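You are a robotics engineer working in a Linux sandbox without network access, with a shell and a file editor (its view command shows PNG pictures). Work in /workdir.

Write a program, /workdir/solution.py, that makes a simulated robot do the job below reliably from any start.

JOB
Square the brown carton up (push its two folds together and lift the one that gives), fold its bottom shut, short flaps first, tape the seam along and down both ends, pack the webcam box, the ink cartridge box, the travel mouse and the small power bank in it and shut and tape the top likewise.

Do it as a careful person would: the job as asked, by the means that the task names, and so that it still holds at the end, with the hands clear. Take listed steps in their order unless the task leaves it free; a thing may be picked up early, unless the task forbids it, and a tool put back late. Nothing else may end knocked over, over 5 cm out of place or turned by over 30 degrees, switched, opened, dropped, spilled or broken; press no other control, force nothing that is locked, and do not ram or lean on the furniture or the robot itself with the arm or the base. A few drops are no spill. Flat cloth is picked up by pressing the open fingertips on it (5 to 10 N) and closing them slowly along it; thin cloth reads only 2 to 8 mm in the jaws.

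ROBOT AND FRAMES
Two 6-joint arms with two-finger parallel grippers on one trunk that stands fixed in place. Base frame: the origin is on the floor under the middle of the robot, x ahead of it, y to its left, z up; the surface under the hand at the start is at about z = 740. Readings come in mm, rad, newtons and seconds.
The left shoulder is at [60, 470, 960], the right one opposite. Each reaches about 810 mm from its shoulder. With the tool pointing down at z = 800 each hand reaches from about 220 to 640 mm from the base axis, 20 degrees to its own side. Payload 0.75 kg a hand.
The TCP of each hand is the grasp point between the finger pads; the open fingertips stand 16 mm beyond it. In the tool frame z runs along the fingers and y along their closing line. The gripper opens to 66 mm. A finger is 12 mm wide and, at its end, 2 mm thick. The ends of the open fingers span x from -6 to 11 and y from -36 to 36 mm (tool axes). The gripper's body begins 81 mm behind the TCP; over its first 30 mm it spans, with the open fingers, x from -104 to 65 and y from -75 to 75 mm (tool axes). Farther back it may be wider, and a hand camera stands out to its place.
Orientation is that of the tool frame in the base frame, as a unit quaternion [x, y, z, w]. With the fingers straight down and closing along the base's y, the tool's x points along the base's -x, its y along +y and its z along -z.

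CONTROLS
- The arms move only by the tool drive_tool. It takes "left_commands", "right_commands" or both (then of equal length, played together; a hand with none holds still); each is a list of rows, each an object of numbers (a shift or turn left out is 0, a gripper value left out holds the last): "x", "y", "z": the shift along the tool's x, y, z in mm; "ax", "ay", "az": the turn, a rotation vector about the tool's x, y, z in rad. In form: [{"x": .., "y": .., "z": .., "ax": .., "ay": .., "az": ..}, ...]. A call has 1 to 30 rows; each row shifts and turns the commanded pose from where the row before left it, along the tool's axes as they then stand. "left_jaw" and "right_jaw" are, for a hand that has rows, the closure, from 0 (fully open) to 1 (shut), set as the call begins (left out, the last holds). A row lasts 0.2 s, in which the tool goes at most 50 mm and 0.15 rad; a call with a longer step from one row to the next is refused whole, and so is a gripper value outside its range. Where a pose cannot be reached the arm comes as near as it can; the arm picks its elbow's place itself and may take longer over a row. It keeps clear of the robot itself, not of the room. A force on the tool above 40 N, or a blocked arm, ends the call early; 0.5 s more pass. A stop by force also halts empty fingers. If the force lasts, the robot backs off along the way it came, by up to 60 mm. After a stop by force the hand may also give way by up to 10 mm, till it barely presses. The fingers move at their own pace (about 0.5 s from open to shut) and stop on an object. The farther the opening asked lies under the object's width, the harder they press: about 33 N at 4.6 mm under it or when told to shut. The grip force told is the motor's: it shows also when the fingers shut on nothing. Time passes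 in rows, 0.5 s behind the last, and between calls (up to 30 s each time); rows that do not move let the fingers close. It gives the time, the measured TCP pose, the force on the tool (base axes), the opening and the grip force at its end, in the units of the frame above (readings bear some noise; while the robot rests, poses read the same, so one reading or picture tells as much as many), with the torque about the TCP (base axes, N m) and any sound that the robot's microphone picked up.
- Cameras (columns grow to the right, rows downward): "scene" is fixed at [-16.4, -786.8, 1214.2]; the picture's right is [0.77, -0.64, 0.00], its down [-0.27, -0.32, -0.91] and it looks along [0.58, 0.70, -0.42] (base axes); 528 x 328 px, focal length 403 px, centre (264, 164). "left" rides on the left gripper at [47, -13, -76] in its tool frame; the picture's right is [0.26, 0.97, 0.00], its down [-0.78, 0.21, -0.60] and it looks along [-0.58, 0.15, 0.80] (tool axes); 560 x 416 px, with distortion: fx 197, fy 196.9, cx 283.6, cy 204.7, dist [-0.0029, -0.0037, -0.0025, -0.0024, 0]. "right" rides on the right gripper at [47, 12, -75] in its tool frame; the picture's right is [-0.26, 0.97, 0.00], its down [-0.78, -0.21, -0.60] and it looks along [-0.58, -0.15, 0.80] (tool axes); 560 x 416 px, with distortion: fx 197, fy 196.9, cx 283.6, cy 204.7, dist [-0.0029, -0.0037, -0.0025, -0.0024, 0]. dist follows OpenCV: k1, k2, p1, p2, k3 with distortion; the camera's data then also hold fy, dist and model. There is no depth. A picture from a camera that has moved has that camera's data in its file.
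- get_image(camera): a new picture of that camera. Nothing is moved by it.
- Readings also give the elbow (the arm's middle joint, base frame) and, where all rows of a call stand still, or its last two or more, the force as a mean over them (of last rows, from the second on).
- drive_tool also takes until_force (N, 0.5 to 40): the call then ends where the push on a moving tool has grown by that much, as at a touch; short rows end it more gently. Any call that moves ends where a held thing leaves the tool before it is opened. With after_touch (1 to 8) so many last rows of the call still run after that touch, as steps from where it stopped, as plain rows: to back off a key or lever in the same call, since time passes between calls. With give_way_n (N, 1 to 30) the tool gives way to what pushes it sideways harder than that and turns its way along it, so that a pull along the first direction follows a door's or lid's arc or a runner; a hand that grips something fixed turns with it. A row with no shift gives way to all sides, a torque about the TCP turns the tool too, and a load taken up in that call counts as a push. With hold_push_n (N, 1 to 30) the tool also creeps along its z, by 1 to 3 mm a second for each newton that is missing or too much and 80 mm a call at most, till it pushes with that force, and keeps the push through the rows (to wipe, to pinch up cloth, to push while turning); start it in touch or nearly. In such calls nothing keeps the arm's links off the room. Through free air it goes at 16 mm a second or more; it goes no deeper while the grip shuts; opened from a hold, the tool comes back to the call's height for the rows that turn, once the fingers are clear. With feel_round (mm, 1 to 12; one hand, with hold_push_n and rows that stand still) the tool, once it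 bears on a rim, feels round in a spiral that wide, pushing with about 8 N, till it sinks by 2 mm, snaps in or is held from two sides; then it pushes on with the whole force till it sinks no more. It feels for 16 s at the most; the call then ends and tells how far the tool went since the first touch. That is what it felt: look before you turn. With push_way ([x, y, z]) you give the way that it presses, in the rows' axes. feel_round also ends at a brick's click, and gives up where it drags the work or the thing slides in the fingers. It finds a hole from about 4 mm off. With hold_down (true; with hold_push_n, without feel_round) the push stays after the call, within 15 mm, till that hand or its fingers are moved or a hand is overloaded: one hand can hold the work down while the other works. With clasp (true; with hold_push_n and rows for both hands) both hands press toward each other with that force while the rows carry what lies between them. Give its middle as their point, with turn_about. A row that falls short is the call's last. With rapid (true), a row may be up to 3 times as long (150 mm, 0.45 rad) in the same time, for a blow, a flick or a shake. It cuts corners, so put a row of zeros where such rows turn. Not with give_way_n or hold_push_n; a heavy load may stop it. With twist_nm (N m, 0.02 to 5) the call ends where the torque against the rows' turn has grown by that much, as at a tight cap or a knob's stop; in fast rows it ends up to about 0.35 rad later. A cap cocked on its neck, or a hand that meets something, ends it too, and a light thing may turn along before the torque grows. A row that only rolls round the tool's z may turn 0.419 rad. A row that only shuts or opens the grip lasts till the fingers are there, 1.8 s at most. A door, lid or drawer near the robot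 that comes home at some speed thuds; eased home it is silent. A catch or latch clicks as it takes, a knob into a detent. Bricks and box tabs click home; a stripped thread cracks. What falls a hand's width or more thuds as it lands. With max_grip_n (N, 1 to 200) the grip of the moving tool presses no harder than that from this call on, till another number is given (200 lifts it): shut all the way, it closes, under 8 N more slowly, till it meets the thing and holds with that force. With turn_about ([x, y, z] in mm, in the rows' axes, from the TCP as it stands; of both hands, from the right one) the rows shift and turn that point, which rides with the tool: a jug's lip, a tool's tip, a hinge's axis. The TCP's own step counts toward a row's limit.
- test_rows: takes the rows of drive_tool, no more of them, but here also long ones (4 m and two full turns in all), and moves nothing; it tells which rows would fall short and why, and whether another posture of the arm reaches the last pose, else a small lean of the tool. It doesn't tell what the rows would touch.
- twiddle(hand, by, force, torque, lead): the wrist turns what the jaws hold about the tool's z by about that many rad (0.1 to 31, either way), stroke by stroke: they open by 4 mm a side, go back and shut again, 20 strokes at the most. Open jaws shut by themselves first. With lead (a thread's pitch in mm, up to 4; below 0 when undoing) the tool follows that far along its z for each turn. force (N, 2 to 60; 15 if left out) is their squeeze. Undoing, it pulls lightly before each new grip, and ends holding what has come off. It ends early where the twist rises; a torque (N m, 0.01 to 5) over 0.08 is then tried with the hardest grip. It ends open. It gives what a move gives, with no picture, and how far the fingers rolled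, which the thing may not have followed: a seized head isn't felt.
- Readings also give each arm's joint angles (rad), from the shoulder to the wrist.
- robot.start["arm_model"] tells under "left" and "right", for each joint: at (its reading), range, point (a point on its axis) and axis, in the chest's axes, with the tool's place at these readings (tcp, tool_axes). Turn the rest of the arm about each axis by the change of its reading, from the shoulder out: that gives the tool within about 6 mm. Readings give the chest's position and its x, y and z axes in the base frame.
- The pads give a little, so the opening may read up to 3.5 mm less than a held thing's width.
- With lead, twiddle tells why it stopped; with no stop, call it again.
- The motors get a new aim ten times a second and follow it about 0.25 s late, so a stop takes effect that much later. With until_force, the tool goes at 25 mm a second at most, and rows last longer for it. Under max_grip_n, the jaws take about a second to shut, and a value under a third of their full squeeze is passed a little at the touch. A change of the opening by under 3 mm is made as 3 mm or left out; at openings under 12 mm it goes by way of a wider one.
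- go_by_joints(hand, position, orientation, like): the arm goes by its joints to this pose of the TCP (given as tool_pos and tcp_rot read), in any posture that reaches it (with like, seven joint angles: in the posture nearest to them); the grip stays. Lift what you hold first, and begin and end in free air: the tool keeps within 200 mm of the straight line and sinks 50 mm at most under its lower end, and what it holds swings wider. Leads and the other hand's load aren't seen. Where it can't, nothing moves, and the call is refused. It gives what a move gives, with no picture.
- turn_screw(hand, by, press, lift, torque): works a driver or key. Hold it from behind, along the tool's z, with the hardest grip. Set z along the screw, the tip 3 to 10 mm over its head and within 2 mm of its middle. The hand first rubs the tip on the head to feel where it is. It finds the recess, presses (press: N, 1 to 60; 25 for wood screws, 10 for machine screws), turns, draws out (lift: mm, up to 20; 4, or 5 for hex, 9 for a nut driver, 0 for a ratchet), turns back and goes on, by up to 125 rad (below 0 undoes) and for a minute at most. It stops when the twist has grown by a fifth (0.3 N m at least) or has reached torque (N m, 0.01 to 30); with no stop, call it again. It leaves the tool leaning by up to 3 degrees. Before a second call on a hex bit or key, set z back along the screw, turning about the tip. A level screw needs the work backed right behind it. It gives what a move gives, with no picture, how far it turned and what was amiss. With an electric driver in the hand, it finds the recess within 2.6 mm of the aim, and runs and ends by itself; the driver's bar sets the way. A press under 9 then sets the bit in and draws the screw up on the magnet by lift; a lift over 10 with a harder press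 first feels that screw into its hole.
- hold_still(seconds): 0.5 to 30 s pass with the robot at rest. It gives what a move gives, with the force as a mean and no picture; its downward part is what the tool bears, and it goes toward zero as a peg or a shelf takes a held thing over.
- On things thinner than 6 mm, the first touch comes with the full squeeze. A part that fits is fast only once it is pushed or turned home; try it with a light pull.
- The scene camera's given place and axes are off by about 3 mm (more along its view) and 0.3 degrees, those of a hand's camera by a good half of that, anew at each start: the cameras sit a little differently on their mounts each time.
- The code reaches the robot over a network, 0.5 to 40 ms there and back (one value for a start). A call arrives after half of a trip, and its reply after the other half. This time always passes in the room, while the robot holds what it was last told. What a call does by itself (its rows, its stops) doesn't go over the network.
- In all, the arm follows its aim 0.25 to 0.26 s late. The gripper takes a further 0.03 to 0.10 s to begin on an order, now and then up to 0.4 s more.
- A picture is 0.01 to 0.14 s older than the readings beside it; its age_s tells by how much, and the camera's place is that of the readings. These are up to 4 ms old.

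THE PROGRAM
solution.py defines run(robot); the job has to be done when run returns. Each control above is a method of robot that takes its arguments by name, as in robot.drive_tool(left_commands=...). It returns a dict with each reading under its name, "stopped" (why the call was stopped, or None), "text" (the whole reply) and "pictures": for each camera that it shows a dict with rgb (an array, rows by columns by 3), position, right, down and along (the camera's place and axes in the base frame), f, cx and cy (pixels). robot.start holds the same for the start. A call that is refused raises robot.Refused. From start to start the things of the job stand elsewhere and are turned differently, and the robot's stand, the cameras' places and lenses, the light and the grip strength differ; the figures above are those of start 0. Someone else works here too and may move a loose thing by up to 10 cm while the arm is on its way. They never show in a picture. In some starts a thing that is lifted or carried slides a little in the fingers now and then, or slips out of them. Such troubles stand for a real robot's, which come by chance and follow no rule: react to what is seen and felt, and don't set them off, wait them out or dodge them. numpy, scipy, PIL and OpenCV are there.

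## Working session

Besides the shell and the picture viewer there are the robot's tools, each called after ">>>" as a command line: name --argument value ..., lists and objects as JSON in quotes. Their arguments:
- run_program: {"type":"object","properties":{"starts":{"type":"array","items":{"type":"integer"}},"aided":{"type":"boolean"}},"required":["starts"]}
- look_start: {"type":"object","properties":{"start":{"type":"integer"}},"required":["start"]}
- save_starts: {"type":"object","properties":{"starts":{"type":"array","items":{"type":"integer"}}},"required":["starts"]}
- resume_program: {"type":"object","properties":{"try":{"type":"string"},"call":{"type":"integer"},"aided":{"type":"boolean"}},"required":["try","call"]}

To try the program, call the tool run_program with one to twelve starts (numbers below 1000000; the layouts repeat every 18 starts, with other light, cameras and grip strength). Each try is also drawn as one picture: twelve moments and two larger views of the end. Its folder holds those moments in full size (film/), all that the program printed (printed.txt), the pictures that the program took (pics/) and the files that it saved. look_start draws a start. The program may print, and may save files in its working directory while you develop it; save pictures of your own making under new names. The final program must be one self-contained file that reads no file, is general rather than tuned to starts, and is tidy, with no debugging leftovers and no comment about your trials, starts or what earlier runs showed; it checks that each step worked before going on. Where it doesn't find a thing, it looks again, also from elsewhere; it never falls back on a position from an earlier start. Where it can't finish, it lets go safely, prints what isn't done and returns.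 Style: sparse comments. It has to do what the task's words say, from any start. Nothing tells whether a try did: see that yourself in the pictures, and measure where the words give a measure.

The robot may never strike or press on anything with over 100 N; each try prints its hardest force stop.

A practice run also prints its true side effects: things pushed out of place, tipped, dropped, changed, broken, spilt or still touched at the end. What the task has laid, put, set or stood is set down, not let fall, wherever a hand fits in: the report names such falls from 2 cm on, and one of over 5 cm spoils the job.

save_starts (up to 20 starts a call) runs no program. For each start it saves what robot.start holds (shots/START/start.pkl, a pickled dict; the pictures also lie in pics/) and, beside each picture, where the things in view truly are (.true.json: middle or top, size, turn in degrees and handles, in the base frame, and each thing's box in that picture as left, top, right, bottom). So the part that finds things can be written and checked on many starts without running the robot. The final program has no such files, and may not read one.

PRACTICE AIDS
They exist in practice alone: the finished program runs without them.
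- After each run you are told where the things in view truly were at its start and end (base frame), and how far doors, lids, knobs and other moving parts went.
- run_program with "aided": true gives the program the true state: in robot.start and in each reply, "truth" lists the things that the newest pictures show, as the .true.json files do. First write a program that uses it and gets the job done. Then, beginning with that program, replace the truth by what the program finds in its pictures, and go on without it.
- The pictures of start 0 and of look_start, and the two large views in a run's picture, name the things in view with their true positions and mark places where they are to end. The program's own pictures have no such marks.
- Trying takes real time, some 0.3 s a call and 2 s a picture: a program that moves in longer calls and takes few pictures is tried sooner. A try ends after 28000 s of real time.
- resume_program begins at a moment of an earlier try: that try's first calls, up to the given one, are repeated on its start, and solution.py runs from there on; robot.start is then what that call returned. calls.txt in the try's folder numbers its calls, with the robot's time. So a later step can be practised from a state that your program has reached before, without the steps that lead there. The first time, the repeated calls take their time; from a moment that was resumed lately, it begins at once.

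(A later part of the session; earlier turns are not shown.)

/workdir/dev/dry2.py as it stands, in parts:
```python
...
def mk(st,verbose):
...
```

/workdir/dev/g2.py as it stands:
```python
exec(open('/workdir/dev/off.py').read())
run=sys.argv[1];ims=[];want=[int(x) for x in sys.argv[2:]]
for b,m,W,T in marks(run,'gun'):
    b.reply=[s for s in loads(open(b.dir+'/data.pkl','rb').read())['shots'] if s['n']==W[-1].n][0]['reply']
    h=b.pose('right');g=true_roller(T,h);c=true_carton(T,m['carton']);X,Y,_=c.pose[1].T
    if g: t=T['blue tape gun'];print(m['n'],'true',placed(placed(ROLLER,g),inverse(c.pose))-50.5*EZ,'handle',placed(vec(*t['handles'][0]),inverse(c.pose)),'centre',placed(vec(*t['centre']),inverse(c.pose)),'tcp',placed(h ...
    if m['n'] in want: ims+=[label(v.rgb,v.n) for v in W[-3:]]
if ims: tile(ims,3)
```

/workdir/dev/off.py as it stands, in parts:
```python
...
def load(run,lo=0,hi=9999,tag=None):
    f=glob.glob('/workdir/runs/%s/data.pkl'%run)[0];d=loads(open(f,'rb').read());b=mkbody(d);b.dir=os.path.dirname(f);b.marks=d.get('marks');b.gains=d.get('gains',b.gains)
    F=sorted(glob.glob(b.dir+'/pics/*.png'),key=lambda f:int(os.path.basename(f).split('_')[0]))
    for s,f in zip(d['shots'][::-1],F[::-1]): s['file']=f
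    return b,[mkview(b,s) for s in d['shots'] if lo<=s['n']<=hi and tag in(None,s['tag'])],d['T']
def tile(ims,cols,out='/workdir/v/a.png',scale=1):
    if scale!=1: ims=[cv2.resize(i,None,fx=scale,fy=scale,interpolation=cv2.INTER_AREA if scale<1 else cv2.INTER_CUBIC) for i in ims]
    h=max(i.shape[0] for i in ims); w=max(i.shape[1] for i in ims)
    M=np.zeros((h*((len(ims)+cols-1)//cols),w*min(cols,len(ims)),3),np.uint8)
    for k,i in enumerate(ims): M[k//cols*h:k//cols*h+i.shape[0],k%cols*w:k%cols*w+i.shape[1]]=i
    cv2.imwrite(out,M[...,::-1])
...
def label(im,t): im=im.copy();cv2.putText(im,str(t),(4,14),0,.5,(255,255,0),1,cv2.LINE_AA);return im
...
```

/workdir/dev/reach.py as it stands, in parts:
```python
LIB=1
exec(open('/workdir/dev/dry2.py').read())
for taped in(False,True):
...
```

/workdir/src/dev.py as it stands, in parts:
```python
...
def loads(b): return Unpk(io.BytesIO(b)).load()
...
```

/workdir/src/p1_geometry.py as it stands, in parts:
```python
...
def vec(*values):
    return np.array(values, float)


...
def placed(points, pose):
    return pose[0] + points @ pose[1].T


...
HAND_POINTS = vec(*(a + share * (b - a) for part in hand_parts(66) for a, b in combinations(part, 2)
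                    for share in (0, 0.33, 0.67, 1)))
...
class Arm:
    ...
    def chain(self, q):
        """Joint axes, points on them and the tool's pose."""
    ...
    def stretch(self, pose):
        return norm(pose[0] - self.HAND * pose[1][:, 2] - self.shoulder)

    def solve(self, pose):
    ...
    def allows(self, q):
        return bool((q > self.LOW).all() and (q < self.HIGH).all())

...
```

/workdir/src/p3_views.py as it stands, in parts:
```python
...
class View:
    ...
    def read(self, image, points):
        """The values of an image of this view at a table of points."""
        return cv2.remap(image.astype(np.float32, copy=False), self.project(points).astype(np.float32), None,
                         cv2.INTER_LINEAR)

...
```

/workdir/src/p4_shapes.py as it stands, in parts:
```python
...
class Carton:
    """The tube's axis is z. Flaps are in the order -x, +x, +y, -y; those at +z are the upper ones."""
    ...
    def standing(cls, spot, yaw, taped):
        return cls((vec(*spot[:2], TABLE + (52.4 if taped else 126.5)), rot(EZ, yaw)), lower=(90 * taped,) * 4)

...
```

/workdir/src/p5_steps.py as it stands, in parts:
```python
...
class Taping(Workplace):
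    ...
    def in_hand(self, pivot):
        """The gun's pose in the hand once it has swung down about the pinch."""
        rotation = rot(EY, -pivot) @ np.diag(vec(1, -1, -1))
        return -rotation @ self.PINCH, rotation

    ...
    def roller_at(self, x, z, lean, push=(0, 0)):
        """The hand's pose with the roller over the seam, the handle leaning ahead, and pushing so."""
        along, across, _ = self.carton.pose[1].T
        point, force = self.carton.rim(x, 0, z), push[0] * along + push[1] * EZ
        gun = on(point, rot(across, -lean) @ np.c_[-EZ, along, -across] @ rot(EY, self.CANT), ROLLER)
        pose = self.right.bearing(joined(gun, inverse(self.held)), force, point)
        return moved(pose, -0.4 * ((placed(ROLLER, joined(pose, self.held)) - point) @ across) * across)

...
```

View /workdir/v/a.png

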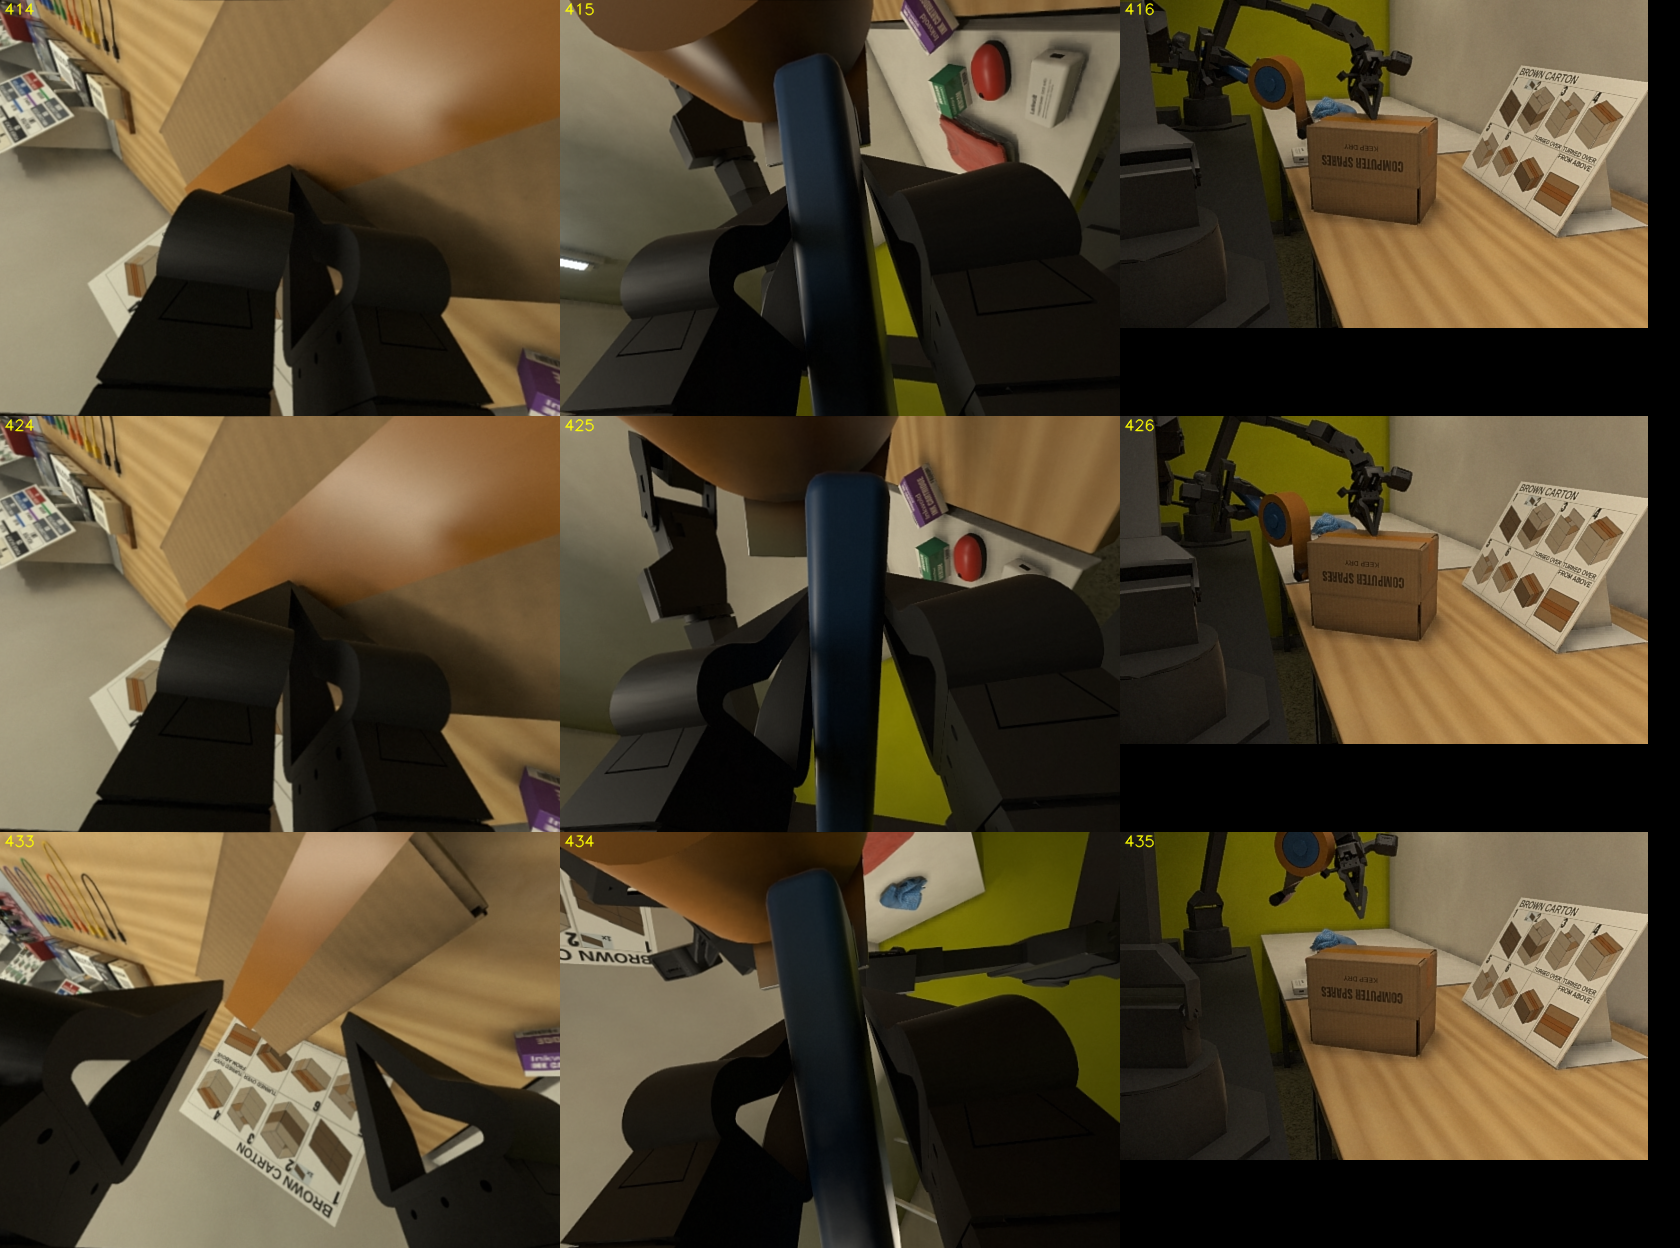

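```bash
cd /workdir; export OMP_NUM_THREADS=1 OPENBLAS_NUM_THREADS=1; python dev/g2.py 065_start17 | awk '!s[$1]++' | tail -7;  python dev/g2.py 060_start17 | tail -1; python - <<'E'
exec(open('/workdir/dev/off.py').read())
d=loads(open('/workdir/runs/065_start17/data.pkl','rb').read())
for s in d['shots']:
    if s['n'] in(407,416,422,426,435): print(s['n'],np.degrees(s['reply']['right_joint angles']),s['reply']['right_force'],s['reply']['right_moment'],s['reply']['right_finger_force'],s['T'].get('blue tape gun'))
E
```

```text
400 true [-85.   13.1  11.7] handle [-59.8   6.6 299.5] centre [-39.9   4.6 206.6] tcp [-56.2  22.6 266.4] toolz [  7.1  43.9 -36.2] 89 -65.0
403 true [-85.   13.1  11.7] handle [-59.8   6.6 299.5] centre [-39.9   4.6 206.6] tcp [-56.2  22.6 266.4] toolz [  7.1  43.9 -36.2] 89 -65.0
407 true [-103.5    9.6   12.4] handle [-76.5   7.9 300.1] centre [-57.1   4.5 206.8] tcp [-73.9  23.5 266. ] toolz [  6.   43.5 -36.9] 88 -80.0
416 true [-155.9   19.9  -31.5] handle [-350.9   11.3  156.5] centre [-260.    10.6  128.7] tcp [-319.1   29.3  144. ] toolz [36.  43.5 -9.6] 94 -36.0
422 true [-133.8  -50.4  -39.6] handle [-309.6   27.2  152.8] centre [-225.2   -5.6  123. ] tcp [-274.    35.1  138.3] toolz [ 37.7  41.4 -12. ] 92 -56.0
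426 true [-132.6  -56.5  -70.8] handle [-306.    22.3  123.8] centre [-222.5  -11.1   93. ] tcp [-270.4   30.2  109.2] toolz [ 37.   42.2 -11.7] 92 -57.0
429 true [-132.6  -56.5  -70.8] handle [-306.    22.3  123.8] centre [-222.5  -11.1   93. ] tcp [-270.4   30.2  109.2] toolz [ 37.   42.2 -11.7] 92 -57.0
357 true [96.  13.5 38.4] handle [127.5   9.8 325.6] centre [145.3   8.7 231.6] tcp [129.1  29.6 287.3] toolz [  3.7  42.1 -38.7] 89 -126.0
407 [ 63.1  11.5   0.   74.9 -17.1  47.   23.2] [-3.2, -9.2, -0.1] [0.28, 0.12, 0.07] 20.6 {'name': 'blue tape gun', 'centre': [354.0, -12.0, 1074.0], 'size': [307.0, 125.0, 58.0], 'yaw': -80.0, 'tilt': 88, 'foot_top_z': [917.0, 1230.0], 'handles': [[339.0, 3.0, 1167.0]], 'n': 407}
416 [ 97.8  57.3   0.   37.9 -78.1  84.1  26.4] [-1.8, 9.3, -3.3] [0.3, 0.08, -0.07] 19.6 {'name': 'blue tape gun', 'centre': [199.0, 105.0, 996.0], 'size': [307.0, 125.0, 58.0], 'yaw': -36.0, 'tilt': 94, 'foot_top_z': [868.0, 1125.0], 'handles': [[126.0, 159.0, 1024.0]], 'n': 416}
422 [ 94.1  50.6   0.   50.5 -76.7  81.5  20.6] [-4.4, 3.9, -8.4] [0.98, 0.69, -0.16] 20.9 {'name': 'blue tape gun', 'centre': [218.0, 70.0, 990.0], 'size': [307.0, 125.0, 58.0], 'yaw': -56.0, 'tilt': 92, 'foot_top_z': [861.0, 1119.0], 'handles': [[169.0, 146.0, 1020.0]], 'n': 422}
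426 [ 94.1  50.2   0.   57.2 -78.2  79.6  26.8] [-6.0, 22.1, -7.2] [0.5, 0.7, -0.47] 20.9 {'name': 'blue tape gun', 'centre': [217.0, 64.0, 960.0], 'size': [307.0, 125.0, 58.0], 'yaw': -57.0, 'tilt': 92, 'foot_top_z': [829.0, 1091.0], 'handles': [[169.0, 140.0, 991.0]], 'n': 426}
435 [ 70.3   7.3   0.   68.4 -13.   45.6  17. ] [-1.7, -2.9, -3.1] [0.16, 0.05, -0.02] 18.9 {'name': 'blue tape gun', 'centre': [280.0, 28.0, 1159.0], 'size': [307.0, 125.0, 58.0], 'yaw': 92.0, 'tilt': 96, 'foot_top_z': [999.0, 1318.0], 'handles': [[266.0, 25.0, 1253.0]], 'n': 435}
```

```bash
cd /workdir; cat > dev/reach2.py <<'E'
LIB=1
exec(open('/workdir/dev/dry2.py').read())
j,k=mk(17,[])
def ok(p): q=j.right.solve(p);return j.right.stretch(p)<592 and q[1]<66 and j.right.allows(q) and q[4]>10
for piv in(38,46):
 j.held=j.in_hand(piv)
 for taped in(False,True):
  print('pivot',piv,'taped',taped,'(cells: most negative far lean / largest near lean) yaw -15 -20 -25 -30 -35 -40')
  for x,y in[(380,-50),(400,-50),(380,-90),(400,-90),(400,-130),(420,-130)]:
    o=[]
    for yaw in range(-15,-41,-5):
        j.carton=replace(Carton.standing(vec(x,y),yaw,taped),upper=(90,)*4)
        far=[l for l in range(-20,13,4) if ok(j.roller_at(140,25,l)) and ok(j.roller_at(102,30,-1))];near=[l for l in range(56,111,4) if ok(j.roller_at(-124,-55,l,(8,0))) and ok(j.roller_at(-138,-20,l))]
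        o.append('%3s/%3s'%(far[0] if far else '--',near[-1] if near else '--'))
    print('   ',x,y,'  '.join(o))
j.carton=replace(Carton.standing(vec(400,-90),-27,True),upper=(90,)*4);p=j.roller_at(-124,-55,90);P=placed(HAND_POINTS,p);print(p[0],j.right.chain(j.right.solve(p))[1][2:4],P.min(0),P.max(0),j.right.solve(p))
E
export OMP_NUM_THREADS=1 OPENBLAS_NUM_THREADS=1; python dev/reach2.py; python - <<'E'
exec(open('/workdir/dev/off.py').read())
b,V,T=load('061_start0',0,30)
tile([label(v.rgb,v.n) for v in V if v.n in(18,19,21,22)],2)
E
```

```text
pivot 38 taped False (cells: most negative far lean / largest near lean) yaw -15 -20 -25 -30 -35 -40
    380 -50   4/108   -4/108  -12/104  -20/ 96  -20/ 84  -20/ 60
    400 -50   8/108    4/108   -4/104  -12/ 96  -20/ 88  -20/ 64
    380 -90   0/108   -8/108  -16/108  -20/104  -20/ 96  -20/ 88
    400 -90   4/108   -4/108   -8/108  -16/104  -20/ 96  -20/ 88
    400 -130   0/108   -4/108  -12/108  -20/108  -20/104  -20/100
    420 -130   4/108    0/108   -8/108  -12/108  -20/108  -20/100
pivot 38 taped True (cells: most negative far lean / largest near lean) yaw -15 -20 -25 -30 -35 -40
    380 -50  -8/100  -12/ 96  -20/ 88  -20/ 84  -20/ 76  -20/ 64
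    400 -50  -4/100   -8/ 96  -16/ 92  -20/ 84  -20/ 76  -20/ 68
    380 -90 -12/100  -20/100  -20/ 96  -20/ 92  -20/ 84  -20/ 76
    400 -90  -8/104  -12/100  -20/ 96  -20/ 92  -20/ 84  -20/ 76
    400 -130  -8/104  -16/104  -20/100  -20/ 96  -20/ 92  -20/ 84
    420 -130  -4/104   -8/104  -16/100  -20/ 96  -20/ 92  -20/ 88
pivot 46 taped False (cells: most negative far lean / largest near lean) yaw -15 -20 -25 -30 -35 -40
    380 -50  --/108    4/104    0/ 96   -8/ 88  -20/ 64  -20/ --
    400 -50  --/108   --/104    4/100    0/ 88  -12/ 68  -20/ --
    380 -90   4/108    0/108   -4/104  -12/ 96  -20/ 88  -20/ 68
    400 -90  --/108    4/108    0/104   -8/100  -16/ 92  -20/ 72
    400 -130   4/108    0/108   -4/108  -12/104  -20/100  -20/ 92
    420 -130  --/108    4/108    0/108   -4/108  -12/100  -20/ 92
pivot 46 taped True (cells: most negative far lean / largest near lean) yaw -15 -20 -25 -30 -35 -40
    380 -50   0/ 96   -8/ 92  -12/ 84  -20/ 76  -20/ 68  -20/ --
    400 -50   4/ 96    0/ 92   -8/ 84  -16/ 80  -20/ 68  -20/ --
    380 -90  -4/100  -12/ 96  -16/ 92  -20/ 84  -20/ 80  -20/ 72
    400 -90   0/100   -4/ 96  -12/ 92  -20/ 88  -20/ 80  -20/ 72
    400 -130  -4/100   -8/100  -16/ 96  -20/ 92  -20/ 88  -20/ 80
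    420 -130   0/104   -4/100   -8/ 96  -16/ 92  -20/ 88  -20/ 80
[126.1  68.7 820.9] [[ -14.6 -184.1 1039. ]
 [ -66.7   15.2  820.9]] [-95.3 -23.8 745.9] [144.2 155.7 895.9] [104.6  63.8  72.8 -90.6  89.4  46.6]
```

View /workdir/v/a.png

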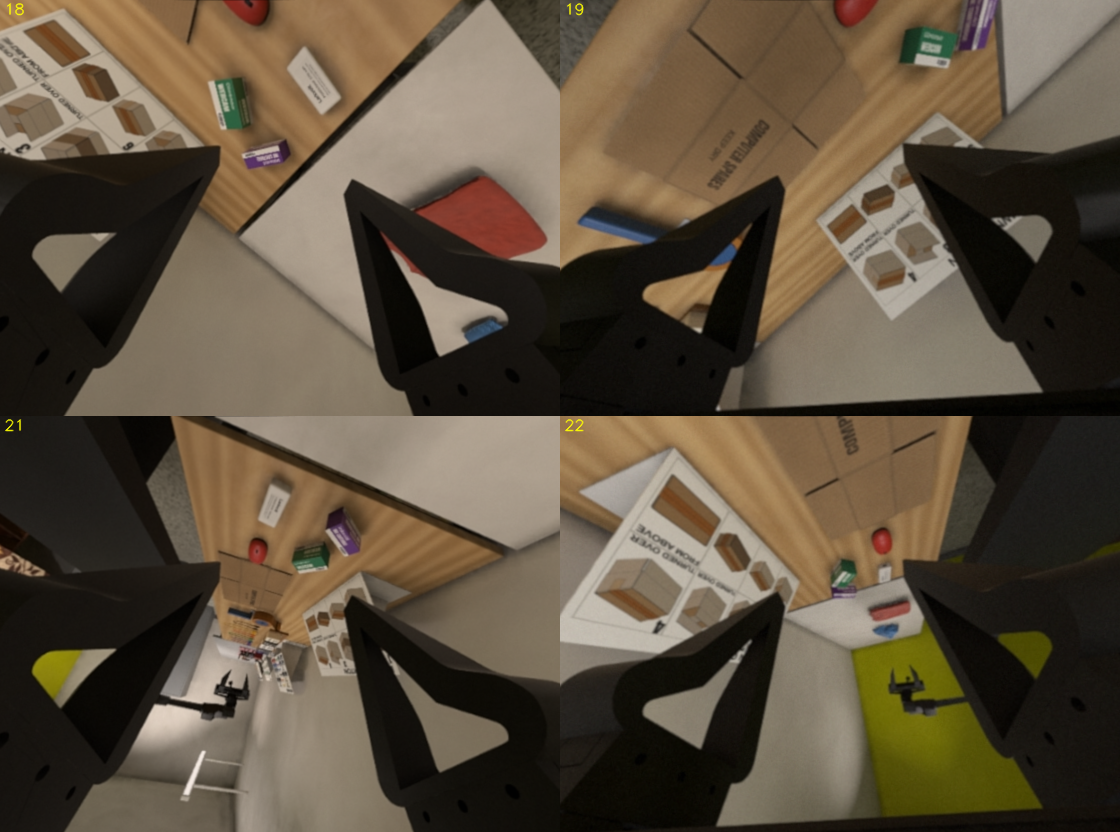

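```bash
cd /workdir && wc -l src/*.py
```

```text
    4 src/build.py
  129 src/dev.py
    3 src/e.py
    8 src/mk.py
  212 src/p1_geometry.py
  148 src/p2_body.py
  141 src/p3_views.py
  347 src/p4_shapes.py
  734 src/p5_steps.py
   13 src/p6_job.py
 1739 total
```

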